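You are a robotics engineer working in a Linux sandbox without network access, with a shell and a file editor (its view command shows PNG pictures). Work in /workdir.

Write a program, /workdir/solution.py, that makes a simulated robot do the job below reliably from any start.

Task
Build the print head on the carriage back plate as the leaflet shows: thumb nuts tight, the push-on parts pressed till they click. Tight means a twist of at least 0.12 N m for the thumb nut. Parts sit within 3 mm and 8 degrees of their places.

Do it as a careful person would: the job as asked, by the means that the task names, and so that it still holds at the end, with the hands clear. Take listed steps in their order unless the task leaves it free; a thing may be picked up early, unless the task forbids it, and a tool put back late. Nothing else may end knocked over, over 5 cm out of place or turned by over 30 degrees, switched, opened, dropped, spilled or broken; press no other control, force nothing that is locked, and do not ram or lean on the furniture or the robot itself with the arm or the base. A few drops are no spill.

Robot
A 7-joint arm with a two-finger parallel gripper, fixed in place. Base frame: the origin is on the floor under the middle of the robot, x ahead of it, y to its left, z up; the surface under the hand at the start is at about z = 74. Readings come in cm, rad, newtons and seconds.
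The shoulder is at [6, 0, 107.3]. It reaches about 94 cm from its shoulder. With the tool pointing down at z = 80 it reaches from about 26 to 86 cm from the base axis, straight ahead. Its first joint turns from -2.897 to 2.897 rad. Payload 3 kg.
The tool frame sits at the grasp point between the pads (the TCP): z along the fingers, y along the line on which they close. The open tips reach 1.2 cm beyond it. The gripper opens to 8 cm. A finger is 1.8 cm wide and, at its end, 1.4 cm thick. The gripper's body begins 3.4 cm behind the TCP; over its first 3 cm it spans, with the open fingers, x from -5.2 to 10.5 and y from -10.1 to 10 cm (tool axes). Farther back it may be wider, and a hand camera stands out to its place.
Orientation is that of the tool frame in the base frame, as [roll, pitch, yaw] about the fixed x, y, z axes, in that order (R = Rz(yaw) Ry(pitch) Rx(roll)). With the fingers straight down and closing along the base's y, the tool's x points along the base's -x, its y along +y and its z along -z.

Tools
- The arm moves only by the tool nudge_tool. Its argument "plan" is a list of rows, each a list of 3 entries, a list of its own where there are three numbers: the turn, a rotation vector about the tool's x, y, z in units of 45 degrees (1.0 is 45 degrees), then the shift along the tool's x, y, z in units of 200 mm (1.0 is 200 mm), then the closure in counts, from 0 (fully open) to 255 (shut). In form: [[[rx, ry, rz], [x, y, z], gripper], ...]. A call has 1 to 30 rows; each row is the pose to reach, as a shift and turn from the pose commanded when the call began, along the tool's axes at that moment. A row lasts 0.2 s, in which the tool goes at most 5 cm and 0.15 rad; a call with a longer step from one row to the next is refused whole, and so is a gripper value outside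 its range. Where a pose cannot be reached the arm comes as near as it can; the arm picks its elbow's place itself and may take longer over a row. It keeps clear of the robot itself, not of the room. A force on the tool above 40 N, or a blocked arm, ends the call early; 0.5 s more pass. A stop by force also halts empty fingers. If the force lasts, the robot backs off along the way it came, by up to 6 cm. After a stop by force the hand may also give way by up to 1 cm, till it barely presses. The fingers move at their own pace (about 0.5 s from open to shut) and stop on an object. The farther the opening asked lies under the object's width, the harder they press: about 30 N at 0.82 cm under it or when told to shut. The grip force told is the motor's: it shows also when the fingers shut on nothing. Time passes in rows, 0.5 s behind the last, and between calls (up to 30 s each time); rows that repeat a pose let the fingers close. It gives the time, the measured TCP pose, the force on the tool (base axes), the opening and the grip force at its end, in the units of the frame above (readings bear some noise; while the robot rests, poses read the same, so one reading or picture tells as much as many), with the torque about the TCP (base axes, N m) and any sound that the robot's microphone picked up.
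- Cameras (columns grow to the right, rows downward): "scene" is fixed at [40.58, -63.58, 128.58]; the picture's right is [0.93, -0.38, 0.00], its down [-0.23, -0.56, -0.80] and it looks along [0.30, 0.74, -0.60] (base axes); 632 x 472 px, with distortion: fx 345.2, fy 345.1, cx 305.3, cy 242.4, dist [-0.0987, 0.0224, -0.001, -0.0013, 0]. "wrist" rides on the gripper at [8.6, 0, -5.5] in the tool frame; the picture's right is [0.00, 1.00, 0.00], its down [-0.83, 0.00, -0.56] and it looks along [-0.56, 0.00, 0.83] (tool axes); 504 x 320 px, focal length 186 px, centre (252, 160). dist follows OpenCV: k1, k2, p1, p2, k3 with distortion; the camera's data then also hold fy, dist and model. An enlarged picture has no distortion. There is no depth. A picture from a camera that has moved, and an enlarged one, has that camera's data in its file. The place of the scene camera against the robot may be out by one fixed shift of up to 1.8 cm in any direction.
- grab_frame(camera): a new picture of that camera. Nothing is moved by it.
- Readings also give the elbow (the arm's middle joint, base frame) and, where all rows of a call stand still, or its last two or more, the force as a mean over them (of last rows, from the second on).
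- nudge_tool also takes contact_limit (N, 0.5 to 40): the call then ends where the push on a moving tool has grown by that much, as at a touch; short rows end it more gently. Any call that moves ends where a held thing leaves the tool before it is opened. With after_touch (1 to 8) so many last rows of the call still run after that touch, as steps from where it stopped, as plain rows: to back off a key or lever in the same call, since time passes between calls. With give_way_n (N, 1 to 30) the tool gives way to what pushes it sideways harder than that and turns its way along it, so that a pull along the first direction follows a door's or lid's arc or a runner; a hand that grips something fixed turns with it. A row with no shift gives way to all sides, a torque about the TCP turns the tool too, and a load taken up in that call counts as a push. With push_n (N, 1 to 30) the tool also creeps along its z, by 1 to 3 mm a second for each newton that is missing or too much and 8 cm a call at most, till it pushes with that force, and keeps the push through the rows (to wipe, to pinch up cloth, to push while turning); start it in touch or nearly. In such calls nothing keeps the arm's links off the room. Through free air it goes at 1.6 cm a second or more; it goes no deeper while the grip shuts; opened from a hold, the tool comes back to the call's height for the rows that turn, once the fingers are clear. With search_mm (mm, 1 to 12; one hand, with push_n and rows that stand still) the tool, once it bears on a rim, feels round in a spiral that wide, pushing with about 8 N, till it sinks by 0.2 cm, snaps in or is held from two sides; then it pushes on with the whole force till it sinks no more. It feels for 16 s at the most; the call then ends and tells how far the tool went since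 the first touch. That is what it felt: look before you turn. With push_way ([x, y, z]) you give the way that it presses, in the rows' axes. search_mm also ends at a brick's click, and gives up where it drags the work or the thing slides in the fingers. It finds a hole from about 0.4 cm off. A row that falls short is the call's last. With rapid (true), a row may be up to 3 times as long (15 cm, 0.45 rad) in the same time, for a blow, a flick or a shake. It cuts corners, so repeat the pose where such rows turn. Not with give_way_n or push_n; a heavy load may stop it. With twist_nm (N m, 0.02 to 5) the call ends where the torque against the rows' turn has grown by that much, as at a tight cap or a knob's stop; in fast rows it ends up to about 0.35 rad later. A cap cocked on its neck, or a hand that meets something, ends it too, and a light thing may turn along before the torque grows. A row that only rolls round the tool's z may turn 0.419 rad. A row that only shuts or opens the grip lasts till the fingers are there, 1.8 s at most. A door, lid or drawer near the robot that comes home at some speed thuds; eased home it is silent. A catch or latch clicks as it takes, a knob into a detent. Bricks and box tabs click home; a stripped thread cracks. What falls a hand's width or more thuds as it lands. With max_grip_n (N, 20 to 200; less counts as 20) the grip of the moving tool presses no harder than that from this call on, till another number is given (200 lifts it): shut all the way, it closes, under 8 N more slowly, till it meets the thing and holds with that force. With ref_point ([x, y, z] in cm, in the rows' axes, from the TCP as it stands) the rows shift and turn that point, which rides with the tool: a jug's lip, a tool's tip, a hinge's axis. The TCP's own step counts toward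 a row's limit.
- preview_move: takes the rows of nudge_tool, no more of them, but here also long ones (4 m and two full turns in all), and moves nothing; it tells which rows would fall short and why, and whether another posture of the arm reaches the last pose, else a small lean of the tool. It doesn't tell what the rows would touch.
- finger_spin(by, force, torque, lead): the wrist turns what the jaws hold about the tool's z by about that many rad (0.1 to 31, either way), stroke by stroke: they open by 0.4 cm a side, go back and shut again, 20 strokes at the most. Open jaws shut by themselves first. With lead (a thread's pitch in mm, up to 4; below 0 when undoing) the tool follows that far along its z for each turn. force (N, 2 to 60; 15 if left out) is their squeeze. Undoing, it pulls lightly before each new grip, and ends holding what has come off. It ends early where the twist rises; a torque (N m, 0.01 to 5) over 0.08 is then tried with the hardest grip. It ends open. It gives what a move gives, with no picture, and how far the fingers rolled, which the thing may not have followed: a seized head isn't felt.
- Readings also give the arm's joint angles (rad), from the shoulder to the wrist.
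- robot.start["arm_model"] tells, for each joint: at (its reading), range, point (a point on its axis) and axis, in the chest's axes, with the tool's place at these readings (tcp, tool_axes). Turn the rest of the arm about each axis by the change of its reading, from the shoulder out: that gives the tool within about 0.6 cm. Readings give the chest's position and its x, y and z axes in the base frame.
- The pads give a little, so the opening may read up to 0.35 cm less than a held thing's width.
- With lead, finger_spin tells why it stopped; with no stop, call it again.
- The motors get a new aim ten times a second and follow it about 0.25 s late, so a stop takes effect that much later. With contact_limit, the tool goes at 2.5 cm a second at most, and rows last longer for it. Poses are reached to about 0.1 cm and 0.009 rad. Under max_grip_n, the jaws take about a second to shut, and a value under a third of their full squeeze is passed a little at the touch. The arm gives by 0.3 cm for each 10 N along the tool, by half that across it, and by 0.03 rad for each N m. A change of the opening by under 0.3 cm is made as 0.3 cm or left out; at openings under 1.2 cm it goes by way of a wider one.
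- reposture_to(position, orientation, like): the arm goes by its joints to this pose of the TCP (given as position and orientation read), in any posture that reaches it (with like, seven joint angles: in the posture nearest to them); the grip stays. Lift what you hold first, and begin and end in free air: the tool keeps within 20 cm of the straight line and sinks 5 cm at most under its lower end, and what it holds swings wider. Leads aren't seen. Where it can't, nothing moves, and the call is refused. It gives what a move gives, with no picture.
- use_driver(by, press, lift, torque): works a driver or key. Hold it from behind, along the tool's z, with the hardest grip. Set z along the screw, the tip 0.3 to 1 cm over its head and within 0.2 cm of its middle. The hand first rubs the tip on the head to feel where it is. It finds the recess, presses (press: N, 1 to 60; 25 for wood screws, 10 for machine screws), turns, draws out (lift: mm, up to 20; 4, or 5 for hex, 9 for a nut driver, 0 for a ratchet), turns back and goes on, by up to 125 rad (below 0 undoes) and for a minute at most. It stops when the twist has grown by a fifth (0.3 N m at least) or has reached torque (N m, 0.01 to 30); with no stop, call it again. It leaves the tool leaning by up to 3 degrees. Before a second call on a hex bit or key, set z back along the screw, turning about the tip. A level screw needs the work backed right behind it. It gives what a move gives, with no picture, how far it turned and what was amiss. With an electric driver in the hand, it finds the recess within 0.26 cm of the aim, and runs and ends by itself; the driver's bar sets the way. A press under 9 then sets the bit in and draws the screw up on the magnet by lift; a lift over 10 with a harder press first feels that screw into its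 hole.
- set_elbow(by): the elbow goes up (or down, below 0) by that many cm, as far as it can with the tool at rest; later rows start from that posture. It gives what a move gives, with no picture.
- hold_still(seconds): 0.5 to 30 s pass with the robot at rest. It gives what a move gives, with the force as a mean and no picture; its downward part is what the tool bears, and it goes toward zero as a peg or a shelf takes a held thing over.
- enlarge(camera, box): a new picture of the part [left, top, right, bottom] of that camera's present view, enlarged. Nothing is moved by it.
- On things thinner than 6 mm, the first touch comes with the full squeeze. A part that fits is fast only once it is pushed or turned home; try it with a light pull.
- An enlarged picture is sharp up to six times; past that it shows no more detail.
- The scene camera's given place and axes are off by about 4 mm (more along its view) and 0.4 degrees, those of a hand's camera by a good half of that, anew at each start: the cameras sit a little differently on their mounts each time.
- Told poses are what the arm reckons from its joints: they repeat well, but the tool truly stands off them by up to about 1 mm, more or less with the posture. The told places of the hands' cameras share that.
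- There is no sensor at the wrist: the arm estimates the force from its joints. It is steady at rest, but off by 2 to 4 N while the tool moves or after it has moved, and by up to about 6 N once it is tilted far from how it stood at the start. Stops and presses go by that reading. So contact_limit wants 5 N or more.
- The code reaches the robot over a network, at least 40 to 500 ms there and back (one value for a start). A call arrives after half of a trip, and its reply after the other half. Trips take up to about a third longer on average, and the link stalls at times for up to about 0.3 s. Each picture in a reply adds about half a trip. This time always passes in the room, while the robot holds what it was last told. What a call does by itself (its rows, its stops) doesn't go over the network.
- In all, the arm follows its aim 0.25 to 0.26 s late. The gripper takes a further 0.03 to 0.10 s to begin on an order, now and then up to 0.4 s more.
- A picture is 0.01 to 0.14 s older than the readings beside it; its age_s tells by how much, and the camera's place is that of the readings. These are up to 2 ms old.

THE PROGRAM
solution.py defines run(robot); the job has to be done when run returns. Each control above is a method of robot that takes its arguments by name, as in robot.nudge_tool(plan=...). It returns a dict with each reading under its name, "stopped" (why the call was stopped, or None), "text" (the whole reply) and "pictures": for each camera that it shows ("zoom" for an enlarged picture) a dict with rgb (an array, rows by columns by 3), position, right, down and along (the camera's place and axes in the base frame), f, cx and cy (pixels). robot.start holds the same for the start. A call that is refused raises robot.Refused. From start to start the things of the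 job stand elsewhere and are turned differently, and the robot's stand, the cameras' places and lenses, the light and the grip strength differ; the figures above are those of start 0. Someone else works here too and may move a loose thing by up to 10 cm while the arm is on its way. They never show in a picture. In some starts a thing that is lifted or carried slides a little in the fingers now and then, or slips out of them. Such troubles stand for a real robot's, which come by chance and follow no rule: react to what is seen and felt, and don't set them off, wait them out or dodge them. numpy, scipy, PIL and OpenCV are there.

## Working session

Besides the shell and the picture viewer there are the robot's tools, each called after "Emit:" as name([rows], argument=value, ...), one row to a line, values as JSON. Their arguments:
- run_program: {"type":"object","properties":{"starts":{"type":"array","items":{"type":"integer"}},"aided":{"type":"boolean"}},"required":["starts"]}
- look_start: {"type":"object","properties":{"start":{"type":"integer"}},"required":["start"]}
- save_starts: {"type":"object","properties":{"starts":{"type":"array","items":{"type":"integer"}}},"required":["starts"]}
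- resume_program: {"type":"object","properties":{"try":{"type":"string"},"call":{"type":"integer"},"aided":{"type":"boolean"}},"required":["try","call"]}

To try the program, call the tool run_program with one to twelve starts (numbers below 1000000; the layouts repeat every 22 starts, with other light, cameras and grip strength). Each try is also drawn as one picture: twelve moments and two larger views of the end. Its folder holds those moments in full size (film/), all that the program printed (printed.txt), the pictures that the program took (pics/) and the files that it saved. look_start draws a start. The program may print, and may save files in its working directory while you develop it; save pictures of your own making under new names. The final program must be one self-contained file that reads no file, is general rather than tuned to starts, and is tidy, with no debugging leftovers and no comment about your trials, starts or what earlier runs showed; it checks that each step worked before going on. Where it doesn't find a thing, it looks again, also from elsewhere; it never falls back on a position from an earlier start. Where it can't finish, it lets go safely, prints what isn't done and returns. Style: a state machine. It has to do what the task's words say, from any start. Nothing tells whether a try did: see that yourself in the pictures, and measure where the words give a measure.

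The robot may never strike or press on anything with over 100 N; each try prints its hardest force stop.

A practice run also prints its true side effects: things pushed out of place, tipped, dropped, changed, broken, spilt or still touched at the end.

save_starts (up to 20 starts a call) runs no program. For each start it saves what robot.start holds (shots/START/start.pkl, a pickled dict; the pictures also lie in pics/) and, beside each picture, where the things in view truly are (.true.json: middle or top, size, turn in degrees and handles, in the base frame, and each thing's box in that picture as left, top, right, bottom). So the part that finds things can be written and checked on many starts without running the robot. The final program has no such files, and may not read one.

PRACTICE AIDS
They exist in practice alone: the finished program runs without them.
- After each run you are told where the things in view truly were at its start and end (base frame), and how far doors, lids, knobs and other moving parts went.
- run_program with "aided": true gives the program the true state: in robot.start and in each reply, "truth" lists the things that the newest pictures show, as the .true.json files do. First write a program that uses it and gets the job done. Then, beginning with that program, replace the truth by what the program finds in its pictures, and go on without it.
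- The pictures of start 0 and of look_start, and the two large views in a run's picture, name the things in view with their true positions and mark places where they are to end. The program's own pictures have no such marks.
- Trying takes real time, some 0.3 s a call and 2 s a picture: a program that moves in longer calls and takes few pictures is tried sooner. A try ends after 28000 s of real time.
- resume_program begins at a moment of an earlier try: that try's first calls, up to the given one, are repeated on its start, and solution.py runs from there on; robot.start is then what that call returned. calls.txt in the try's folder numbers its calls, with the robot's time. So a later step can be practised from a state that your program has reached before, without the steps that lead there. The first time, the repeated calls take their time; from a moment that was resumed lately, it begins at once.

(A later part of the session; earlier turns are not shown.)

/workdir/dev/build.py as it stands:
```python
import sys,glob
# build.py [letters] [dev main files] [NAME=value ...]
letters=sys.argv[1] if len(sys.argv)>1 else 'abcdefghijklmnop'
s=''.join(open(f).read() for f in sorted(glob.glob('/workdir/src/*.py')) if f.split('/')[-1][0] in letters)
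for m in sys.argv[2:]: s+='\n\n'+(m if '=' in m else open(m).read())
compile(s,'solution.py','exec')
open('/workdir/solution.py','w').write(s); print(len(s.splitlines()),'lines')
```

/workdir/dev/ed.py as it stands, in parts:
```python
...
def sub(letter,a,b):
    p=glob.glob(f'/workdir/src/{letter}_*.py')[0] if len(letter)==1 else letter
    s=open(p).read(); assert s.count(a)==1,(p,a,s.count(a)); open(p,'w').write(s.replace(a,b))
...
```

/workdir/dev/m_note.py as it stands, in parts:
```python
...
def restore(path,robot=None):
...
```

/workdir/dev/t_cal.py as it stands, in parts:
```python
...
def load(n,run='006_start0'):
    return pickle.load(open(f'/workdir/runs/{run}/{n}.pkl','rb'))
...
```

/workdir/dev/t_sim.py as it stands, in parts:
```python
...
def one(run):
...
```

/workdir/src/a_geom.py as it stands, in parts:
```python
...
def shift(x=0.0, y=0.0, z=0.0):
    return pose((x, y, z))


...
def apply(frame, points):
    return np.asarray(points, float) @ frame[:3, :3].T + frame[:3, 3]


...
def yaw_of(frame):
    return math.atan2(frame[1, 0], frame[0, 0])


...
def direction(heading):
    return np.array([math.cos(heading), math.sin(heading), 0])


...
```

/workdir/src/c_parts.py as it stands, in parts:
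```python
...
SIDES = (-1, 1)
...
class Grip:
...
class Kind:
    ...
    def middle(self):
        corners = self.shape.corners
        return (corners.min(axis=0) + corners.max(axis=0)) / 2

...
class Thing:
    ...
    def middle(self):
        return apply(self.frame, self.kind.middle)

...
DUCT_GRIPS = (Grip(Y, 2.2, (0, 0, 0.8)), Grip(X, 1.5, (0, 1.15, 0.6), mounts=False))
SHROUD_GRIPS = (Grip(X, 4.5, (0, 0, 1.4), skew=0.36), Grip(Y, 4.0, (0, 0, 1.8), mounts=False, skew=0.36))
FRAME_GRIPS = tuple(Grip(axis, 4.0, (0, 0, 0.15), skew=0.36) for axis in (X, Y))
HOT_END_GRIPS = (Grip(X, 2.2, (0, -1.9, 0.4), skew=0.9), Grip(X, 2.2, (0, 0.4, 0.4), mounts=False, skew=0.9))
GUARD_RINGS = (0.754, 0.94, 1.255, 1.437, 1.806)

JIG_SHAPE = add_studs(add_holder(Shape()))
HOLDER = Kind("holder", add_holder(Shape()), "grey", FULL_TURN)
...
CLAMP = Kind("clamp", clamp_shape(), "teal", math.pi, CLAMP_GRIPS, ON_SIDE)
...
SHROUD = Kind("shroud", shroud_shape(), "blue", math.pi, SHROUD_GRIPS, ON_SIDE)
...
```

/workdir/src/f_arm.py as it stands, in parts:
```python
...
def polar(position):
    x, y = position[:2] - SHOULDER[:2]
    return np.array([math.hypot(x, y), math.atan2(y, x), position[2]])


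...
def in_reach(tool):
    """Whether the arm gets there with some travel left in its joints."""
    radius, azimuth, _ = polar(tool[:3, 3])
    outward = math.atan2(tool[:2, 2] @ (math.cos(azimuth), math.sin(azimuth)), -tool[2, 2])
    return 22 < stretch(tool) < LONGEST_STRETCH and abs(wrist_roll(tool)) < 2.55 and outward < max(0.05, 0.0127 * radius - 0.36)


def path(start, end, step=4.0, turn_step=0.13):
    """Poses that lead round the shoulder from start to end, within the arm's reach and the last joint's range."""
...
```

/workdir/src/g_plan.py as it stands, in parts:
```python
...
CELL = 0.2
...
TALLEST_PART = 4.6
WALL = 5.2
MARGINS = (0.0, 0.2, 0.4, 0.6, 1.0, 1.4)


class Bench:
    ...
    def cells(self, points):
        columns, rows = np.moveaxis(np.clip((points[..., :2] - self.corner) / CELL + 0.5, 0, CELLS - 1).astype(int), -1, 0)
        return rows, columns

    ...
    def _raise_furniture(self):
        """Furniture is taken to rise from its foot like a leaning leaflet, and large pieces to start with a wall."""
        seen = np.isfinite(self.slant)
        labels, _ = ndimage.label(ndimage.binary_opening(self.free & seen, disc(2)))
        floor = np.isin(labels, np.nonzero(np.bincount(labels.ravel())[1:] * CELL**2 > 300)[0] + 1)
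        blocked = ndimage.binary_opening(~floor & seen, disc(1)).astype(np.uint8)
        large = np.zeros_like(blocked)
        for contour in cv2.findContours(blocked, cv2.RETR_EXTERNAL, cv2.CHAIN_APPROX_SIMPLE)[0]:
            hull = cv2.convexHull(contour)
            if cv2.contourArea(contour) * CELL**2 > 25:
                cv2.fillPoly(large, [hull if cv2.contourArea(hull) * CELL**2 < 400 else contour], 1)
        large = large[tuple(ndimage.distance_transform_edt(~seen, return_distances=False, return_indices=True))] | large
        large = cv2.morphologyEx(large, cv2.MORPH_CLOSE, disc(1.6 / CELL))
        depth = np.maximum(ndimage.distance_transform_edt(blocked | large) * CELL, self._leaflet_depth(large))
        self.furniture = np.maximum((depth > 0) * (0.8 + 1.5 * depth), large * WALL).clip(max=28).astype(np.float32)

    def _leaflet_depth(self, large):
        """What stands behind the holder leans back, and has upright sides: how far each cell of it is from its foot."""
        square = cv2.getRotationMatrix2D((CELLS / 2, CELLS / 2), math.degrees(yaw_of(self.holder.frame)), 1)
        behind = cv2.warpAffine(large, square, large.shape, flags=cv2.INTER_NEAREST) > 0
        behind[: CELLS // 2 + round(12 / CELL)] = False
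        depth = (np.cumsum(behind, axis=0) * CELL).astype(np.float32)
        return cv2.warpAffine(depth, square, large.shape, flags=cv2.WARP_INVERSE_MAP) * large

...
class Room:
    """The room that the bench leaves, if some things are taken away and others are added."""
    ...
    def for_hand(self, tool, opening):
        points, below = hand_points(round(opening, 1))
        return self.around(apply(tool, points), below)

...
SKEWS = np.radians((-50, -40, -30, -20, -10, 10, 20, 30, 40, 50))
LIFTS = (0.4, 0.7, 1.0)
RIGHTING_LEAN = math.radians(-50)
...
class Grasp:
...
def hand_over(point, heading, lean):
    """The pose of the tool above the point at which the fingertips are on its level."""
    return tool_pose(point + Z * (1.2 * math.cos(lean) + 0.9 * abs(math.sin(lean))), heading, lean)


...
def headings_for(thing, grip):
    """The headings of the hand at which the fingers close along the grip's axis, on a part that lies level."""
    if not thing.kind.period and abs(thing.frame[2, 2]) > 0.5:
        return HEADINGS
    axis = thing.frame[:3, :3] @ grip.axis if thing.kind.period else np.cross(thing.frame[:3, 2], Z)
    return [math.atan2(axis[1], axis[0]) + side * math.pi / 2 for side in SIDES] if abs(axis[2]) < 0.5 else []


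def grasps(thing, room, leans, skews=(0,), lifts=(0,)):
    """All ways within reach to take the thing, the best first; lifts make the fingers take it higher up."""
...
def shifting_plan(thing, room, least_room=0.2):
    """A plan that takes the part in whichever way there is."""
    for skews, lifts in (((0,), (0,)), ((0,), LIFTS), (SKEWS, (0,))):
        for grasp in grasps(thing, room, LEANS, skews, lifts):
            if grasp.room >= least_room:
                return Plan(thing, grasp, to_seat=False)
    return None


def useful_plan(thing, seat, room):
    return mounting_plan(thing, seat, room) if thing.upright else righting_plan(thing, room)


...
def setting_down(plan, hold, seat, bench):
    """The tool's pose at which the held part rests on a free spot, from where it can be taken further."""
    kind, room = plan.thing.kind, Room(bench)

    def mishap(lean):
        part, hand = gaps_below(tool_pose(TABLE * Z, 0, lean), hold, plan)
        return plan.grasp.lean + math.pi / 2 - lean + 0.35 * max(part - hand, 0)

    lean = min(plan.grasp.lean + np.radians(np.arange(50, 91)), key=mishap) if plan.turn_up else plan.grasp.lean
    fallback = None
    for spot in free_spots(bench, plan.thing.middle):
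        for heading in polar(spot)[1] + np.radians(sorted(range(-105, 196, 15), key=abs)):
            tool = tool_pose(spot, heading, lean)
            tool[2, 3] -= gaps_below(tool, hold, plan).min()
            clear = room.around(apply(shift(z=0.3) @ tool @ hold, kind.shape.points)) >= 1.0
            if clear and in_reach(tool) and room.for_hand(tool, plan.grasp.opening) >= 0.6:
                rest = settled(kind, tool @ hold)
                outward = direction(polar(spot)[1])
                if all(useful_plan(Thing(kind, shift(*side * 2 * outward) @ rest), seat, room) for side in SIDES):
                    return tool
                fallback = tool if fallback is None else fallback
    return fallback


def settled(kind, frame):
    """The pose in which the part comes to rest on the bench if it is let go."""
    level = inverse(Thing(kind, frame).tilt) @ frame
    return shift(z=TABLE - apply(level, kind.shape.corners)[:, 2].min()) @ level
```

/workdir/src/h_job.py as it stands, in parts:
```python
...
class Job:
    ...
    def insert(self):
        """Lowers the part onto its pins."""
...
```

View /workdir/runs/023_start18/pics/000_scene.png

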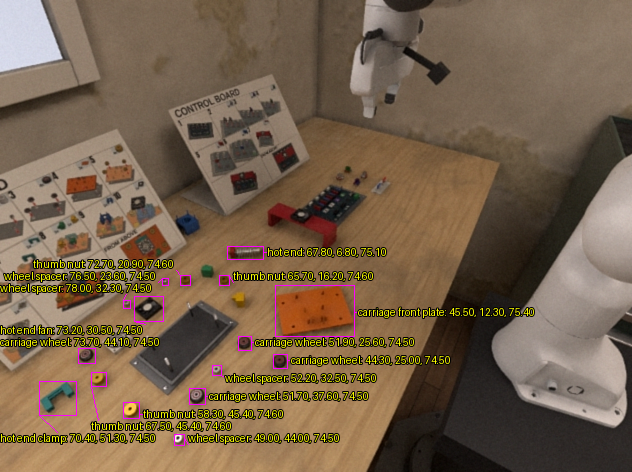

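View /workdir/runs/022_start18/n009.jpg

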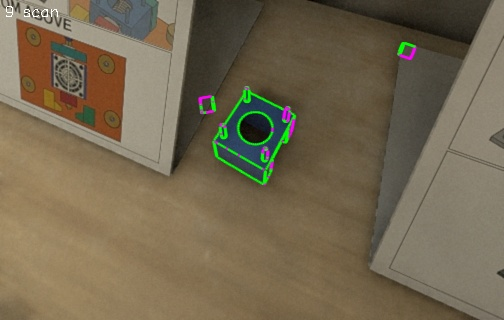

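```bash
cd /workdir; python3 - <<'E'
import json,glob
for f in glob.glob('shots/18/pics/*.true.json'):
    for t in json.load(open(f))['things']:
        print(f[-20:],t['name'],t.get('centre'),t.get('size'),t.get('turn_deg',t.get('turn')))
E
```

```text
/000_wrist.true.json wheel spacer [78.0, 32.3, 74.5] [1.2, 1.2, 1.0] None
/000_wrist.true.json carriage wheel [51.7, 37.6, 74.5] [2.4, 2.4, 1.0] None
/000_wrist.true.json wheel spacer [52.2, 32.5, 74.5] [1.2, 1.2, 1.0] None
/000_wrist.true.json carriage wheel [73.7, 44.1, 74.5] [2.4, 2.4, 1.0] None
/000_wrist.true.json wheel spacer [76.5, 23.6, 74.5] [1.2, 1.2, 1.0] None
/000_wrist.true.json carriage wheel [51.9, 25.6, 74.5] [2.4, 2.4, 1.0] None
/000_wrist.true.json wheel spacer [49.0, 44.0, 74.5] [1.2, 1.2, 1.0] None
/000_wrist.true.json carriage wheel [44.3, 25.0, 74.5] [2.4, 2.4, 1.0] None
/000_wrist.true.json carriage front plate [45.5, 12.3, 75.4] [13.6, 9.8, 2.8] None
/000_wrist.true.json hot end [67.8, 6.8, 75.1] [2.2, 8.3, 2.2] None
/000_wrist.true.json hot end fan [73.2, 30.5, 74.5] [4.0, 4.0, 1.0] None
/000_wrist.true.json thumb nut [72.7, 20.9, 74.6] [2.0, 2.0, 1.3] None
/000_wrist.true.json thumb nut [65.7, 16.2, 74.6] [2.0, 2.0, 1.3] None
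/000_wrist.true.json thumb nut [67.5, 45.4, 74.6] [2.0, 2.0, 1.3] None
/000_wrist.true.json thumb nut [58.3, 45.4, 74.6] [2.0, 2.0, 1.3] None
/000_wrist.true.json hot end clamp [70.4, 51.3, 74.5] [4.5, 1.0, 2.6] None
/000_scene.true.json wheel spacer [78.0, 32.3, 74.5] [1.2, 1.2, 1.0] None
/000_scene.true.json carriage wheel [51.7, 37.6, 74.5] [2.4, 2.4, 1.0] None
/000_scene.true.json wheel spacer [52.2, 32.5, 74.5] [1.2, 1.2, 1.0] None
/000_scene.true.json carriage wheel [73.7, 44.1, 74.5] [2.4, 2.4, 1.0] None
/000_scene.true.json wheel spacer [76.5, 23.6, 74.5] [1.2, 1.2, 1.0] None
/000_scene.true.json carriage wheel [51.9, 25.6, 74.5] [2.4, 2.4, 1.0] None
/000_scene.true.json wheel spacer [49.0, 44.0, 74.5] [1.2, 1.2, 1.0] None
/000_scene.true.json carriage wheel [44.3, 25.0, 74.5] [2.4, 2.4, 1.0] None
/000_scene.true.json carriage front plate [45.5, 12.3, 75.4] [13.6, 9.8, 2.8] None
/000_scene.true.json hot end [67.8, 6.8, 75.1] [2.2, 8.3, 2.2] None
/000_scene.true.json hot end fan [73.2, 30.5, 74.5] [4.0, 4.0, 1.0] None
/000_scene.true.json thumb nut [72.7, 20.9, 74.6] [2.0, 2.0, 1.3] None
/000_scene.true.json thumb nut [65.7, 16.2, 74.6] [2.0, 2.0, 1.3] None
/000_scene.true.json thumb nut [67.5, 45.4, 74.6] [2.0, 2.0, 1.3] None
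/000_scene.true.json thumb nut [58.3, 45.4, 74.6] [2.0, 2.0, 1.3] None
/000_scene.true.json hot end clamp [70.4, 51.3, 74.5] [4.5, 1.0, 2.6] None
```

```bash
cd /workdir; cat > dev/t_18.py <<'E'
exec(open('/workdir/dev/t_feat.py').read().split("def features")[0])
job=restore('/workdir/runs/022_start18/state31.z'); b=job.bench; b._raise_furniture()
t=[t for t in b.loose if t.kind is SHROUD][0]; b.loose=[o for o in b.loose if o.middle[0]<85 or o is t]
print(t.middle,yaw_of(t.frame))
x,y=b.grid[...,0],b.grid[...,1]
for yy in (-3,-1,0,1,2,10,11,12,13,14,16):
    print(yy,[round(float(b.furniture[b.cells(np.array([xx,yy]))]),1) for xx in (81,81.5,82,82.5,83,84,85,86,88,90)])
true=np.where((x>82.3)&((y>12.5)|(y<0)),(x-82.3)*1.385,0).astype('f4')
for name,f in (('map',b.furniture.copy()),('true',true)):
    b.furniture=f; room=Room(b,[t]); res=[]
    for axis,width in ((X,4.5),(Y,4.0)):
      other=np.cross(Z,axis)
      for off in (0,-0.7,0.7,-1.3,1.3,-1.8,1.8):
        for z in (1.4,2.0,2.4,3.1):
            if z<3 and axis is Y and z<1.8 and abs(off)<1: continue
            grip=Grip(axis,width if z<3 else 3.52,(*(other*off)[:2],z),skew=.4)
            for heading,lean,skew in product(headings_for(t,grip),np.radians((-16,-22,-28,-33,-38,16,22,28,33,38)),np.radians((0,10,-10,20,-20))):
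                g=Grasp(grip,heading+skew,lean,skew,hand_over(apply(t.frame,grip.point),heading+skew,lean))
                if in_reach(g.tool) and in_reach(shift(z=4)@g.tool) and g.opening<8: res.append((room.for_hand(g.tool,g.opening),'XY'[axis is Y],off,z,round(heading,2),round(lean,2),round(skew,2)))
    print(name)
    for sk in (0,.17,.35):
      for zz in (2.4,3.1):
        print(sk,zz,[(round(float(r[0]),2),)+r[1:] for r in sorted([r for r in res if abs(r[-1])==sk and r[3]<=zz],key=lambda r:-r[0]+.01*abs(r[2])+.01*r[3])[:3]])
E
python3 dev/t_18.py
```

```text
[86.89  7.32 76.28] 3.018726423623572
-3 [0.0, 0.0, 0.0, 5.2, 5.2, 5.2, 5.3, 6.8, 9.8, 12.8]
-1 [0.0, 0.0, 0.0, 0.0, 0.0, 0.0, 0.0, 0.0, 0.0, 0.0]
0 [0.0, 0.0, 0.0, 0.0, 0.0, 0.0, 0.0, 0.0, 0.0, 0.0]
1 [0.0, 0.0, 0.0, 0.0, 0.0, 0.0, 0.0, 0.0, 0.0, 0.0]
2 [0.0, 0.0, 0.0, 0.0, 0.0, 0.0, 0.0, 0.0, 0.0, 0.0]
10 [0.0, 0.0, 0.0, 0.0, 0.0, 0.0, 0.0, 0.0, 0.0, 0.0]
11 [0.0, 0.0, 0.0, 0.0, 0.0, 0.0, 0.0, 0.0, 0.0, 0.0]
12 [0.0, 0.0, 0.0, 5.2, 5.2, 0.0, 5.2, 0.0, 0.0, 0.0]
13 [0.0, 0.0, 0.0, 5.2, 5.2, 5.2, 5.3, 6.8, 0.0, 10.1]
14 [0.0, 0.0, 0.0, 5.2, 5.2, 5.2, 5.3, 6.8, 9.8, 12.8]
16 [0.0, 0.0, 0.0, 5.2, 5.2, 5.2, 5.3, 6.8, 9.8, 12.8]
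map
0 2.4 [(-0.93, 'Y', -1.8, 2.4, -3.26, np.float64(-0.49), np.float64(0.0)), (-0.93, 'Y', -1.8, 2.4, -0.12, np.float64(0.49), np.float64(0.0)), (-0.99, 'Y', -1.8, 2.4, -3.26, np.float64(-0.58), np.float64(0.0))]
0 3.1 [(0.0, 'Y', -1.8, 3.1, -3.26, np.float64(-0.49), np.float64(0.0)), (0.0, 'Y', -1.8, 3.1, -0.12, np.float64(0.49), np.float64(0.0)), (-0.02, 'Y', -1.8, 3.1, -3.26, np.float64(-0.58), np.float64(0.0))]
0.17 2.4 [(-0.76, 'Y', -1.8, 2.4, -3.26, np.float64(-0.38), np.float64(0.17)), (-0.76, 'Y', -1.8, 2.4, -0.12, np.float64(0.38), np.float64(0.17)), (-0.88, 'Y', -1.8, 2.4, -3.26, np.float64(-0.49), np.float64(0.17))]
0.17 3.1 [(0.0, 'Y', -1.3, 3.1, -3.26, np.float64(-0.49), np.float64(0.17)), (0.0, 'Y', -1.3, 3.1, -0.12, np.float64(0.49), np.float64(0.17)), (-0.02, 'Y', -1.3, 3.1, -3.26, np.float64(-0.58), np.float64(0.17))]
0.35 2.4 [(-2.52, 'Y', -1.8, 2.4, -3.26, np.float64(-0.58), np.float64(0.35)), (-2.52, 'Y', -1.8, 2.4, -0.12, np.float64(0.58), np.float64(0.35)), (-2.53, 'Y', -1.8, 2.4, -3.26, np.float64(-0.38), np.float64(0.35))]
0.35 3.1 [(-0.83, 'Y', -1.8, 3.1, -3.26, np.float64(-0.58), np.float64(0.35)), (-0.83, 'Y', -1.8, 3.1, -0.12, np.float64(0.58), np.float64(0.35)), (-1.1, 'Y', -1.8, 3.1, -3.26, np.float64(-0.49), np.float64(0.35))]
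true
0 2.4 [(0.6, 'Y', -1.8, 2.4, -3.26, np.float64(-0.49), np.float64(0.0)), (0.6, 'Y', -1.8, 2.4, -3.26, np.float64(-0.58), np.float64(0.0)), (0.6, 'Y', -1.8, 2.4, -0.12, np.float64(0.49), np.float64(0.0))]
0 3.1 [(1.0, 'Y', -1.3, 3.1, -3.26, np.float64(-0.66), np.float64(0.0)), (1.0, 'Y', -1.3, 3.1, -0.12, np.float64(0.66), np.float64(0.0)), (1.0, 'Y', -1.8, 3.1, -3.26, np.float64(-0.49), np.float64(0.0))]
0.17 2.4 [(0.6, 'Y', -1.8, 1.4, -3.26, np.float64(-0.58), np.float64(0.17)), (0.6, 'Y', -1.8, 1.4, -0.12, np.float64(0.58), np.float64(0.17)), (0.6, 'Y', -1.3, 2.4, -3.26, np.float64(-0.58), np.float64(0.17))]
0.17 3.1 [(1.0, 'Y', -1.3, 3.1, -3.26, np.float64(-0.49), np.float64(0.17)), (1.0, 'Y', -1.3, 3.1, -3.26, np.float64(-0.58), np.float64(0.17)), (1.0, 'Y', -1.3, 3.1, -0.12, np.float64(0.49), np.float64(0.17))]
0.35 2.4 [(0.2, 'Y', -1.8, 2.4, -3.26, np.float64(-0.58), np.float64(0.35)), (0.2, 'Y', -1.8, 2.4, -0.12, np.float64(0.58), np.float64(0.35)), (-0.11, 'Y', -1.8, 2.0, -3.26, np.float64(-0.58), np.float64(0.35))]
0.35 3.1 [(0.4, 'Y', -1.8, 3.1, -3.26, np.float64(-0.58), np.float64(0.35)), (0.4, 'Y', -1.8, 3.1, -0.12, np.float64(0.58), np.float64(0.35)), (0.2, 'Y', -1.8, 2.4, -3.26, np.float64(-0.58), np.float64(0.35))]
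```

```bash
cd /workdir; cp -r src /tmp/src_v5a; cat dev/ed.py; python3 - <<'E'
import sys; sys.path.insert(0,'dev')
from ed import *
sub('c','''SHROUD_GRIPS = (Grip(X, 4.5, (0, 0, 1.4), skew=0.36), Grip(Y, 4.0, (0, 0, 1.8), mounts=False, skew=0.36))''',
'''SHROUD_GRIPS = (
    Grip(X, 4.5, (0, 0, 1.4), skew=0.36),
    *(Grip(X, 4.5, (0, 1.4 * side, 1.4), mounts=False) for side in SIDES),
    Grip(Y, 4.0, (0, 0, 1.8), mounts=False, skew=0.36),
    *(Grip(Y, 4.0, (1.75 * side, 0, 1.4), mounts=False) for side in SIDES),
)''')
sub('g','''        depth = np.maximum(ndimage.distance_transform_edt(blocked | large) * CELL, self._leaflet_depth(large))
        self.furniture = np.maximum((depth > 0) * (0.8 + 1.5 * depth), large * WALL).clip(max=28).astype(np.float32)
''','''        depth, leaflets = ndimage.distance_transform_edt(blocked | large) * CELL, self._leaflet_depth(large)
        others = np.maximum((depth > 0) * (0.8 + 1.5 * depth), large * WALL)
        self.furniture = np.where(leaflets > 0, LEAFLET_SLOPE * leaflets, others).clip(max=28).astype(np.float32)
''')
sub('g','''        """Furniture is taken to rise from its foot like a leaning leaflet, and large pieces to start with a wall."""''','''        """Furniture is taken to rise from its foot like a hill, and large pieces to start with a wall."""''')
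sub('g','''        """What stands behind the holder leans back, and has upright sides: how far each cell of it is from its foot."""''','''        """The leaflets stand well behind the holder and lean back: how far each of their cells is from their foot."""''')
sub('g','round(12 / CELL)','round(19 / CELL)')
sub('g','WALL = 5.2\n','WALL = 5.2\nLEAFLET_SLOPE = 1.45\n')
sub('g','(((0,), (0,)), ((0,), LIFTS), (SKEWS, (0,)))','(((0,), (0,)), ((0,), LIFTS), (SKEWS, (0,)), (SKEWS[4:6], LIFTS))')
E
python3 dev/build.py abcdefgh dev/m_note.py; time OMP_NUM_THREADS=1 python3 dev/t_sim.py go
```

```text
import glob
def sub(letter,a,b):
    p=glob.glob(f'/workdir/src/{letter}_*.py')[0] if len(letter)==1 else letter
    s=open(p).read(); assert s.count(a)==1,(p,a,s.count(a)); open(p,'w').write(s.replace(a,b))
def between(letter,start,end,new):
    p=glob.glob(f'/workdir/src/{letter}_*.py')[0]
    s=open(p).read(); assert s.count(start)==1,(start,s.count(start)); i=s.index(start); j=s.index(end,i) if end else len(s)
    open(p,'w').write(s[:i]+new+s[j:])
2281 lines
017_start0 5s: thumb nut; thumb nut; hot end l0.49 r0.4; clamp r0.4; green duct
017_start1 4s: thumb nut; hot end; clamp; yellow duct; green duct; shroud
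017_start3 3s: thumb nut; yellow duct l0.38; guard l-0.63 SKEW0.35
017_start4 3s: wheel l0.38; clamp l0.38
017_start6 3s: spacer; wheel l-0.63; thumb nut l-0.38; thumb nut l-0.38; shroud*; hot end l-0.63 SKEW0.70; clamp; yellow duct l0.49; green duct
021_start9 2s: spacer r0.2; NO PLAN spacer
021_start10 3s: spacer; thumb nut; hot end SKEW0.87; clamp; yellow duct; fan l0.38; guard
020_start11 5s: spacer; clamp; shroud; fan l0.38
020_start2 4s: thumb nut l-0.63; clamp l-0.63; green duct
021_start5 4s: spacer; hot end
020_start7 6s: clamp r0.2; green duct; fan
020_start8 1s: NO PLAN wheel
021_start12 7s: clamp; clamp; clamp; clamp; clamp; clamp; clamp; clamp; LOOP clamp
021_start13 3s: hot end; clamp; yellow duct; green duct
021_start14 5s: spacer; spacer; hot end; clamp; yellow duct; green duct
022_start15 7s: hot end*; spacer; wheel l0.38; thumb nut; thumb nut; clamp; yellow duct; green duct
022_start16 7s: thumb nut; clamp l-0.38; yellow duct
022_start17 7s: spacer; wheel l-0.49; thumb nut l0.38; clamp; yellow duct
022_start18 6s: shroud* l-0.63 r0.2; spacer; wheel; clamp; yellow duct
022_start19 4s: clamp; green duct; fan
real	0m48.554s
user	0m56.478s
sys	0m1.422s
```

```bash
cd /workdir; cat > /tmp/t12.py <<'E'
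exec(open('/workdir/dev/t_sim.py').read().split("runs=[r")[0])
_sd=setting_down
def setting_down(plan,hold,seat,bench):
    tool=_sd(plan,hold,seat,bench)
    if plan.thing.kind is CLAMP:
        print('from',plan.thing.middle,plan.thing.frame[:3,2],'grip',plan.grasp.grip.axis,plan.grasp.heading,plan.grasp.lean,plan.turn_up,'to',tool[:3,3],settled(CLAMP,tool@hold)[:3,2])
        rest=settled(CLAMP,tool@hold); r=Room(bench)
        print('   useful',useful_plan(Thing(CLAMP,rest),seat,r) is not None,[ (round(g.heading,2),round(g.room,2),g.grip.axis) for g in grasps(Thing(CLAMP,rest),r,[RIGHTING_LEAN])],[ (round(g.heading,2),round(g.room,2),g.grip.axis) for g in grasps(Thing(CLAMP,rest),r,[0])])
    return tool
print(one('021_start12'))
E
python3 /tmp/t12.py; grep -n clamp runs/021_start12/log.txt | cut -c1-250 | tail
```

```text
from [72.54 -3.67 74.47] [ 0.08 -1.    0.  ] grip [0. 0. 1.] 0.0764609491342243 0.13962634015954636 False to [60.52 -6.37 75.46] [ 0.4  -0.92  0.  ]
   useful False [(-1.16, 0.0, array([1., 0., 0.])), (0.41, np.float64(-2.48), array([0., 0., 1.])), (0.41, np.float64(-3.85), array([0., 0., 1.]))] [(0.41, 1.0, array([0., 0., 1.])), (0.41, 1.0, array([0., 0., 1.])), (1.98, 1.4, array([1., 0., 0.])), (-1.16, 1.0, array([1., 0., 0.]))]
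from [62.08 -5.7  74.47] [ 0.4  -0.92  0.  ] grip [0. 0. 1.] 0.40728469354696917 0.0 False to [60.52 -6.37 75.35] [ 0.4  -0.92  0.  ]
   useful False [(-1.16, 0.0, array([1., 0., 0.])), (0.41, np.float64(-2.48), array([0., 0., 1.])), (0.41, np.float64(-3.85), array([0., 0., 1.]))] [(0.41, 1.0, array([0., 0., 1.])), (0.41, 1.0, array([0., 0., 1.])), (1.98, 1.4, array([1., 0., 0.])), (-1.16, 1.0, array([1., 0., 0.]))]
from [62.08 -5.7  74.47] [ 0.4  -0.92  0.  ] grip [0. 0. 1.] 0.4072846935469694 0.0 False to [60.52 -6.37 75.35] [ 0.4  -0.92  0.  ]
   useful False [(-1.16, 0.0, array([1., 0., 0.])), (0.41, np.float64(-2.48), array([0., 0., 1.])), (0.41, np.float64(-3.85), array([0., 0., 1.]))] [(0.41, 1.0, array([0., 0., 1.])), (0.41, 1.0, array([0., 0., 1.])), (1.98, 1.4, array([1., 0., 0.])), (-1.16, 1.0, array([1., 0., 0.]))]
from [62.08 -5.7  74.47] [ 0.4  -0.92  0.  ] grip [0. 0. 1.] 0.4072846935469694 0.0 False to [60.52 -6.37 75.35] [ 0.4  -0.92  0.  ]
   useful False [(-1.16, 0.0, array([1., 0., 0.])), (0.41, np.float64(-2.48), array([0., 0., 1.])), (0.41, np.float64(-3.85), array([0., 0., 1.]))] [(0.41, 1.0, array([0., 0., 1.])), (0.41, 1.0, array([0., 0., 1.])), (1.98, 1.4, array([1., 0., 0.])), (-1.16, 1.0, array([1., 0., 0.]))]
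from [62.08 -5.7  74.47] [ 0.4  -0.92  0.  ] grip [0. 0. 1.] 0.4072846935469694 0.0 False to [60.52 -6.37 75.35] [ 0.4  -0.92  0.  ]
   useful False [(-1.16, 0.0, array([1., 0., 0.])), (0.41, np.float64(-2.48), array([0., 0., 1.])), (0.41, np.float64(-3.85), array([0., 0., 1.]))] [(0.41, 1.0, array([0., 0., 1.])), (0.41, 1.0, array([0., 0., 1.])), (1.98, 1.4, array([1., 0., 0.])), (-1.16, 1.0, array([1., 0., 0.]))]
from [62.08 -5.7  74.47] [ 0.4  -0.92  0.  ] grip [0. 0. 1.] 0.40728469354696917 0.0 False to [60.52 -6.37 75.35] [ 0.4  -0.92  0.  ]
   useful False [(-1.16, 0.0, array([1., 0., 0.])), (0.41, np.float64(-2.48), array([0., 0., 1.])), (0.41, np.float64(-3.85), array([0., 0., 1.]))] [(0.41, 1.0, array([0., 0., 1.])), (0.41, 1.0, array([0., 0., 1.])), (1.98, 1.4, array([1., 0., 0.])), (-1.16, 1.0, array([1., 0., 0.]))]
from [62.08 -5.7  74.47] [ 0.4  -0.92  0.  ] grip [0. 0. 1.] 0.4072846935469694 0.0 False to [60.52 -6.37 75.35] [ 0.4  -0.92  0.  ]
   useful False [(-1.16, 0.0, array([1., 0., 0.])), (0.41, np.float64(-2.48), array([0., 0., 1.])), (0.41, np.float64(-3.85), array([0., 0., 1.]))] [(0.41, 1.0, array([0., 0., 1.])), (0.41, 1.0, array([0., 0., 1.])), (1.98, 1.4, array([1., 0., 0.])), (-1.16, 1.0, array([1., 0., 0.]))]
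from [62.08 -5.7  74.47] [ 0.4  -0.92  0.  ] grip [0. 0. 1.] 0.4072846935469694 0.0 False to [60.52 -6.37 75.35] [ 0.4  -0.92  0.  ]
   useful False [(-1.16, 0.0, array([1., 0., 0.])), (0.41, np.float64(-2.48), array([0., 0., 1.])), (0.41, np.float64(-3.85), array([0., 0., 1.]))] [(0.41, 1.0, array([0., 0., 1.])), (0.41, 1.0, array([0., 0., 1.])), (1.98, 1.4, array([1., 0., 0.])), (-1.16, 1.0, array([1., 0., 0.]))]
021_start12 4s: clamp; clamp; clamp; clamp; clamp; clamp; clamp; clamp; LOOP clamp
7:25 scan [58.53 -11.37 74.10] [('front plate', [62.0, -9.7, 75.4], 0.77), ('spacer', [69.4, 2.3, 74.5], 0.82)] [('hot end', [54.0, -29.0], 0.47), ('clamp', [71.0, -4.0], 0.83)] #3
8:30 scan [58.52 11.63 74.10] [('guard', [61.8, 25.5, 74.4], 0.91), ('spacer', [67.9, 26.6, 74.5], 0.89)] [('clamp', [71.0, -4.0], 0.73), ('thumb nut', [71.0, 18.0], 0.45)] #4
11:38 scan [76.52 11.64 74.10] [('wheel', [76.7, 14.9, 74.5], 0.72), ('thumb nut', [72.1, 18.0, 74.7], 0.88), ('thumb nut', [72.7, 6.2, 74.7], 0.89), ('yellow duct', [76.4, 1.5, 75.1], 0.86)] [('clamp', [71.0, -2.0], 0.54), ('clamp', [74.0, -4.0], 0.
12:41 scan [76.53 -11.36 74.10] [('shroud', [76.6, -12.1, 76.3], 0.8), ('clamp', [72.5, -3.7, 74.5], 0.59), ('green duct', [78.3, -23.1, 75.1], 0.8)] [('spacer', [83.0, -9.0], 0.41)] #8
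212:703 approach clamp [72.54 -3.67 74.47] shift [.00 1.00 .00] 0.08 0.14 0 1.40
218:725 approach clamp [61.99 -5.70 74.47] right [-.00 1.00 -.00] -1.18 -0.87 0 0.40
224:748 approach clamp [62.94 -5.82 75.29] seat [-.00 .00 1.00] 0.94 0.00 0 1.40
234:769 CHECK clamp 0.89 [209.00] [.08 -.02 -.01 .002 -.023 .003] #93
```

```bash
cd /workdir; python3 - <<'E'
import sys; sys.path.insert(0,'dev')
from ed import *
sub('g','''                outward = direction(polar(spot)[1])
                if all(useful_plan(Thing(kind, shift(*side * 2 * outward) @ rest), seat, room) for side in SIDES):''','''                outward = direction(polar(spot)[1])
                if all(useful_plan(Thing(kind, shift(*way * outward) @ rest), seat, room) for way in (0, -2, 2)):''')
E
python3 dev/build.py abcdefgh dev/m_note.py; time OMP_NUM_THREADS=1 python3 dev/t_sim.py go
```

```text
2281 lines
017_start0 4s: thumb nut; thumb nut; hot end l0.49 r0.4; clamp r0.4; green duct
017_start1 4s: thumb nut; hot end; clamp; yellow duct; green duct; shroud
017_start3 2s: thumb nut; yellow duct l0.38; guard l-0.63 SKEW0.35
017_start4 3s: wheel l0.38; clamp l0.38
017_start6 3s: spacer; wheel l-0.63; thumb nut l-0.38; thumb nut l-0.38; shroud*; hot end l-0.63 SKEW0.70; clamp; yellow duct l0.49; green duct
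021_start9 2s: spacer r0.2; NO PLAN spacer
021_start10 3s: spacer; thumb nut; hot end SKEW0.87; clamp; yellow duct; fan l0.38; guard
020_start11 3s: spacer; clamp; shroud; fan l0.38
020_start2 3s: thumb nut l-0.63; clamp l-0.63; green duct
021_start5 2s: spacer; hot end
020_start7 3s: clamp r0.2; green duct; fan
020_start8 2s: NO PLAN wheel
021_start12 3s: clamp; yellow duct; green duct; guard
021_start13 3s: hot end; clamp; yellow duct; green duct
021_start14 3s: spacer; spacer; hot end; clamp; yellow duct; green duct
022_start15 3s: hot end*; spacer; wheel l0.38; thumb nut; thumb nut; clamp; yellow duct; green duct
022_start16 2s: thumb nut; clamp l-0.38; yellow duct
022_start17 2s: spacer; wheel l-0.49; thumb nut l0.38; clamp; yellow duct
022_start18 2s: shroud* l-0.63 r0.2; spacer; wheel; clamp; yellow duct
022_start19 2s: clamp; green duct; fan
real	0m28.857s
user	0m48.943s
sys	0m1.126s
```

Emit:
run_program(starts=[18,10,14,15,16,17])

```text
start 18: the program ran to its end; ended at 1068 s after 528 calls; force stops 0; side effects: none; picture: runs/024_start18/film.png
truly, at the start (base frame, cm): wheel spacer middle [78.0, 32.3, 74.5], turned 104.0 degrees; carriage wheel middle [51.7, 37.6, 74.5], turned -11.0 degrees; wheel spacer middle [52.2, 32.5, 74.5], turned 88.0 degrees; carriage wheel middle [73.7, 44.1, 74.5], turned -3.0 degrees; wheel spacer middle [76.5, 23.6, 74.5], turned -53.0 degrees; carriage wheel middle [51.9, 25.6, 74.5], turned -114.0 degrees; wheel spacer middle [49.0, 44.0, 74.5], turned 153.0 degrees; carriage wheel middle [44.3, 25.0, 74.5], turned 70.0 degrees; carriage front plate middle [45.5, 12.3, 75.4], turned 45.0 degrees; hot end middle [67.8, 6.8, 75.1], turned 132.0 degrees; hot end fan middle [73.2, 30.5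, 74.5], turned -92.0 degrees; thumb nut middle [72.7, 20.9, 74.6], turned 97.0 degrees; thumb nut middle [65.7, 16.2, 74.6], turned 128.0 degrees; thumb nut middle [67.5, 45.4, 74.6], turned -164.0 degrees; thumb nut middle [58.3, 45.4, 74.6], turned 140.0 degrees; hot end clamp middle [70.4, 51.3, 74.5], turned 84.0 degrees
truly, at the end (base frame, cm): carriage front plate middle [60.6, 31.6, 78.4], turned -90.0 degrees; hot end middle [61.2, 31.6, 79.2], turned -90.0 degrees; hot end fan middle [61.1, 31.6, 81.5], turned 180.0 degrees; thumb nut middle [58.0, 37.2, 78.8], turned 83.0 degrees; thumb nut middle [64.0, 27.0, 78.8], turned 158.0 degrees; thumb nut middle [64.0, 36.2, 78.8], turned 180.0 degrees; thumb nut middle [58.0, 26.0, 78.8], turned 155.0 degrees; hot end clamp middle [63.9, 31.6, 79.4], turned -90.0 degrees; fan shroud middle [61.1, 31.6, 80.4], turned -90.0 degrees; fan guard middle [61.1, 31.6, 82.4], turned 180.0 degrees; yellow air duct middle [57.3, 33.8, 79.2], turned -90.0 degrees; green air duct middle [57.3, 29.4, 79.2], turned -90.0 degrees; carriage back plate middle [61.0, 31.6, 76.7], turned -90.0 degrees; print head leaflet middle [92.2, 33.4, 87.3], turned -89.0 degrees; fan cover middle [61.5, -7.5, 76.9], turned -180.0 degrees
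The print head is built.
done 20 real 1595 cpu 49

start 10: the program ran to its end; ended at 1100 s after 616 calls; force stops 0; side effects: none; picture: runs/024_start10/film.png
truly, at the start (base frame, cm): wheel spacer middle [3.5, 78.8, 74.5], turned 150.0 degrees; carriage wheel middle [6.8, 44.0, 74.5], turned 21.0 degrees; wheel spacer middle [-7.0, 60.8, 74.5], turned 29.0 degrees; carriage wheel middle [-10.4, 41.9, 74.5], turned 52.0 degrees; wheel spacer middle [22.2, 67.2, 74.5], turned -46.0 degrees; carriage wheel middle [7.7, 51.4, 74.5], turned -8.0 degrees; wheel spacer middle [18.8, 45.6, 74.5], turned 53.0 degrees; carriage wheel middle [-4.9, 76.0, 74.5], turned -171.0 degrees; carriage front plate middle [29.1, 57.3, 75.4], turned -1.0 degrees; hot end middle [30.2, 78.7, 75.1], turned -79.0 degrees; hot end fan middle [16.8, 52.3, 74.5], turned 71.0 degrees; thumb nut middle [-8.5, 53.3, 74.6], turned 5.0 degrees; thumb nut middle [18.1, 78.4, 74.6], turned 174.0 degrees; thumb nut middle [-7.9, 65.5, 74.6], turned -166.0 degrees; thumb nut middle [2.8, 39.2, 74.6], turned 67.0 degrees; hot end clamp middle [13.4, 71.9, 74.5], turned 173.0 degrees
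truly, at the end (base frame, cm): carriage front plate middle [8.5, 60.4, 78.4], turned 0.0 degrees; hot end middle [8.5, 61.0, 79.2], turned 0.0 degrees; hot end fan middle [8.5, 61.0, 81.5], turned 0.0 degrees; thumb nut middle [2.9, 57.9, 78.8], turned 13.0 degrees; thumb nut middle [14.1, 57.9, 78.8], turned -170.0 degrees; thumb nut middle [3.9, 63.9, 78.8], turned 179.0 degrees; thumb nut middle [13.1, 63.9, 78.8], turned 84.0 degrees; hot end clamp middle [8.5, 63.7, 79.4], turned 0.0 degrees; fan shroud middle [8.5, 60.9, 80.4], turned 180.0 degrees; fan guard middle [8.5, 60.9, 82.4], turned 0.0 degrees; yellow air duct middle [6.3, 57.1, 79.2], turned 0.0 degrees; green air duct middle [10.7, 57.1, 79.2], turned 0.0 degrees; carriage back plate middle [8.5, 60.9, 76.7], turned 0.0 degrees; print head leaflet middle [8.5, 91.9, 87.3], turned 0.0 degrees; fan cover middle [47.5, 61.5, 76.9], turned -90.0 degrees
The print head is built.
done 20 real 1754 cpu 62

start 14: the program ran to its end; ended at 1038 s after 593 calls; force stops 0; side effects: none; picture: runs/024_start14/film.png
truly, at the start (base frame, cm): wheel spacer middle [48.2, 23.8, 74.5], turned 64.0 degrees; carriage wheel middle [42.2, 33.3, 74.5], turned 168.0 degrees; wheel spacer middle [76.0, 42.9, 74.5], turned -68.0 degrees; carriage wheel middle [53.1, 39.8, 74.5], turned -130.0 degrees; carriage wheel middle [74.8, 12.6, 74.5], turned 43.0 degrees; wheel spacer middle [63.9, -8.1, 74.5], turned 29.0 degrees; carriage wheel middle [68.9, 15.9, 74.5], turned 30.0 degrees; carriage front plate middle [66.3, 2.9, 75.4], turned -87.0 degrees; hot end middle [53.7, -5.9, 75.1], turned -50.0 degrees; hot end fan middle [75.5, 26.5, 74.5], turned 152.0 degrees; thumb nut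 middle [74.0, 17.9, 74.6], turned -127.0 degrees; thumb nut middle [68.3, 35.4, 74.6], turned -97.0 degrees; thumb nut middle [39.5, 38.7, 74.6], turned -16.0 degrees; thumb nut middle [51.9, 30.7, 74.6], turned 43.0 degrees; hot end clamp middle [60.1, 35.7, 74.5], turned -112.0 degrees; fan shroud middle [74.6, -9.3, 76.3], turned -166.0 degrees
truly, at the end (base frame, cm): carriage wheel middle [58.1, 27.2, 76.5], turned 155.0 degrees; carriage front plate middle [60.6, 21.5, 78.4], turned -90.0 degrees; hot end middle [61.3, 21.5, 79.2], turned -90.0 degrees; hot end fan middle [61.1, 21.5, 81.5], turned -90.0 degrees; thumb nut middle [58.0, 27.2, 78.8], turned -83.0 degrees; thumb nut middle [64.1, 17.0, 78.8], turned 11.0 degrees; thumb nut middle [64.0, 26.2, 78.8], turned -15.0 degrees; thumb nut middle [58.1, 16.0, 78.8], turned -3.0 degrees; hot end clamp middle [63.9, 21.5, 79.4], turned 90.0 degrees; fan shroud middle [61.1, 21.5, 80.4], turned 90.0 degrees; fan guard middle [61.1, 21.5, 82.4], turned 90.0 degrees; yellow air duct middle [57.3, 23.7, 79.2], turned -90.0 degrees; green air duct middle [57.3, 19.3, 79.2], turned -90.0 degrees; carriage back plate middle [61.1, 21.6, 76.7], turned -90.0 degrees; print head leaflet middle [91.9, 21.5, 87.3], turned -90.0 degrees; fan cover middle [61.5, -17.5, 76.9], turned -180.0 degrees
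The print head is built.
done 20 real 1784 cpu 59

start 15: the program ran to its end; ended at 928 s after 545 calls; force stops 0; side effects: none; picture: runs/024_start15/film.png
truly, at the start (base frame, cm): wheel spacer middle [56.0, 43.4, 74.5], turned 173.0 degrees; carriage wheel middle [50.4, 34.0, 74.5], turned 65.0 degrees; carriage wheel middle [58.1, 47.5, 74.5], turned -68.0 degrees; carriage wheel middle [47.6, 23.1, 74.5], turned 176.0 degrees; wheel spacer middle [42.9, 15.2, 74.5], turned -161.0 degrees; carriage wheel middle [75.2, 47.6, 74.5], turned 123.0 degrees; carriage front plate middle [57.2, 8.3, 75.4], turned -92.0 degrees; hot end middle [69.2, 12.8, 75.1], turned -86.0 degrees; hot end fan middle [75.5, 26.8, 74.5], turned -174.0 degrees; thumb nut middle [72.4, 21.1, 74.6], turned -67.0 degrees; thumb nut middle [61.8, 41.6, 74.6], turned -78.0 degrees; thumb nut middle [73.3, 41.9, 74.6], turned 106.0 degrees; thumb nut middle [76.2, 35.0, 74.6], turned 129.0 degrees; hot end clamp middle [76.3, 3.8, 74.5], turned -130.0 degrees; fan shroud middle [68.2, -1.7, 76.3], turned -135.0 degrees; fan guard middle [39.7, 35.2, 74.4], turned -134.0 degrees
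truly, at the end (base frame, cm): carriage front plate middle [60.6, 26.5, 78.4], turned -90.0 degrees; hot end middle [61.3, 26.5, 79.2], turned -90.0 degrees; hot end fan middle [61.1, 26.4, 81.5], turned 90.0 degrees; thumb nut middle [64.1, 21.9, 78.8], turned -129.0 degrees; thumb nut middle [64.1, 31.1, 78.8], turned -48.0 degrees; thumb nut middle [58.1, 20.9, 78.8], turned 47.0 degrees; thumb nut middle [58.1, 32.1, 78.8], turned 128.0 degrees; hot end clamp middle [63.9, 26.5, 79.4], turned -90.0 degrees; fan shroud middle [61.1, 26.5, 80.4], turned -90.0 degrees; fan guard middle [61.1, 26.5, 82.4], turned -180.0 degrees; yellow air duct middle [57.3, 28.7, 79.2], turned -90.0 degrees; green air duct middle [57.3, 24.3, 79.2], turned -90.0 degrees; carriage back plate middle [61.1, 26.5, 76.7], turned -90.0 degrees; print head leaflet middle [92.1, 25.9, 87.3], turned -89.0 degrees; fan cover middle [61.5, -12.5, 76.9], turned -180.0 degrees
The print head is built.
done 20 real 1589 cpu 41

start 16: the program ran to its end; ended at 823 s after 469 calls; force stops 0; side effects: none; picture: runs/024_start16/film.png
truly, at the start (base frame, cm): wheel spacer middle [45.0, 15.1, 74.5], turned 95.0 degrees; carriage wheel middle [44.3, 30.3, 74.5], turned 153.0 degrees; wheel spacer middle [77.1, 26.8, 74.5], turned 82.0 degrees; carriage wheel middle [49.8, 27.9, 74.5], turned -1.0 degrees; carriage wheel middle [44.2, 20.2, 74.5], turned 143.0 degrees; wheel spacer middle [60.0, 4.7, 74.5], turned 94.0 degrees; carriage wheel middle [69.7, 23.8, 74.5], turned 173.0 degrees; carriage front plate middle [44.8, 2.0, 75.4], turned 92.0 degrees; hot end middle [60.9, -8.0, 75.1], turned -44.0 degrees; hot end fan middle [71.1, 3.7, 74.5], turned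 -57.0 degrees; thumb nut middle [61.9, 31.2, 74.6], turned 58.0 degrees; thumb nut middle [72.5, 11.5, 74.6], turned 78.0 degrees; thumb nut middle [77.4, 32.6, 74.6], turned -19.0 degrees; thumb nut middle [47.4, 37.4, 74.6], turned 85.0 degrees; hot end clamp middle [69.0, -15.2, 74.5], turned 173.0 degrees; fan shroud middle [70.3, -3.7, 76.3], turned -62.0 degrees
truly, at the end (base frame, cm): carriage front plate middle [60.6, 16.5, 78.4], turned -90.0 degrees; hot end middle [61.2, 16.6, 79.2], turned -90.0 degrees; hot end fan middle [61.2, 16.5, 81.5], turned -90.0 degrees; thumb nut middle [64.1, 21.2, 78.8], turned 94.0 degrees; thumb nut middle [58.1, 22.2, 78.8], turned 135.0 degrees; thumb nut middle [58.1, 11.0, 78.8], turned -1.0 degrees; thumb nut middle [64.1, 12.0, 78.8], turned 66.0 degrees; hot end clamp middle [63.9, 16.5, 79.4], turned 90.0 degrees; fan shroud middle [61.1, 16.5, 80.4], turned -90.0 degrees; fan guard middle [61.1, 16.5, 82.4], turned 0.0 degrees; yellow air duct middle [57.3, 18.7, 79.2], turned -90.0 degrees; green air duct middle [57.3, 14.4, 79.2], turned -90.0 degrees; carriage back plate middle [61.1, 16.6, 76.7], turned -90.0 degrees; print head leaflet middle [92.2, 19.9, 87.3], turned -90.0 degrees; fan cover middle [61.5, -22.5, 76.9], turned -180.0 degrees
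The print head is built.
done 20 real 1489 cpu 37

start 17: the program ran to its end; ended at 983 s after 497 calls; force stops 0; side effects: none; picture: runs/024_start17/film.png
truly, at the start (base frame, cm): wheel spacer middle [32.7, 58.2, 74.5], turned -77.0 degrees; carriage wheel middle [34.0, 63.1, 74.5], turned 56.0 degrees; carriage wheel middle [34.4, 45.0, 74.5], turned -46.0 degrees; wheel spacer middle [44.9, 69.8, 74.5], turned 174.0 degrees; carriage wheel middle [39.7, 77.3, 74.5], turned -148.0 degrees; wheel spacer middle [36.6, 22.5, 74.5], turned -111.0 degrees; carriage wheel middle [39.4, 35.3, 74.5], turned -13.0 degrees; carriage front plate middle [52.9, 34.7, 75.4], turned -45.0 degrees; hot end middle [53.7, 59.4, 75.1], turned 8.0 degrees; hot end fan middle [24.4, 47.0, 74.5], turned 123.0 degrees; thumb nut middle [29.2, 52.8, 74.6], turned 159.0 degrees; thumb nut middle [53.7, 45.7, 74.6], turned -50.0 degrees; thumb nut middle [34.1, 79.5, 74.6], turned -165.0 degrees; thumb nut middle [20.2, 57.9, 74.6], turned -146.0 degrees; hot end clamp middle [38.9, 68.6, 74.5], turned 146.0 degrees; fan shroud middle [63.3, 50.3, 76.3], turned -131.0 degrees
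truly, at the end (base frame, cm): carriage front plate middle [41.7, 51.0, 78.4], turned -45.0 degrees; hot end middle [42.2, 51.5, 79.2], turned -45.0 degrees; hot end fan middle [42.1, 51.4, 81.5], turned 135.0 degrees; thumb nut middle [36.0, 53.2, 78.8], turned 128.0 degrees; thumb nut middle [47.4, 50.2, 78.8], turned -68.0 degrees; thumb nut middle [43.9, 45.3, 78.8], turned 165.0 degrees; thumb nut middle [40.9, 56.7, 78.8], turned -160.0 degrees; hot end clamp middle [44.1, 53.4, 79.4], turned 135.0 degrees; fan shroud middle [42.1, 51.4, 80.4], turned 135.0 degrees; fan guard middle [42.1, 51.4, 82.4], turned -135.0 degrees; yellow air duct middle [37.9, 50.2, 79.2], turned -45.0 degrees; green air duct middle [40.9, 47.2, 79.2], turned -45.0 degrees; carriage back plate middle [42.1, 51.3, 76.7], turned -45.0 degrees; print head leaflet middle [63.1, 74.2, 87.3], turned -45.0 degrees; fan cover middle [70.0, 24.0, 76.9], turned -135.0 degrees
The print head is built.
done 20 real 1697 cpu 33
```

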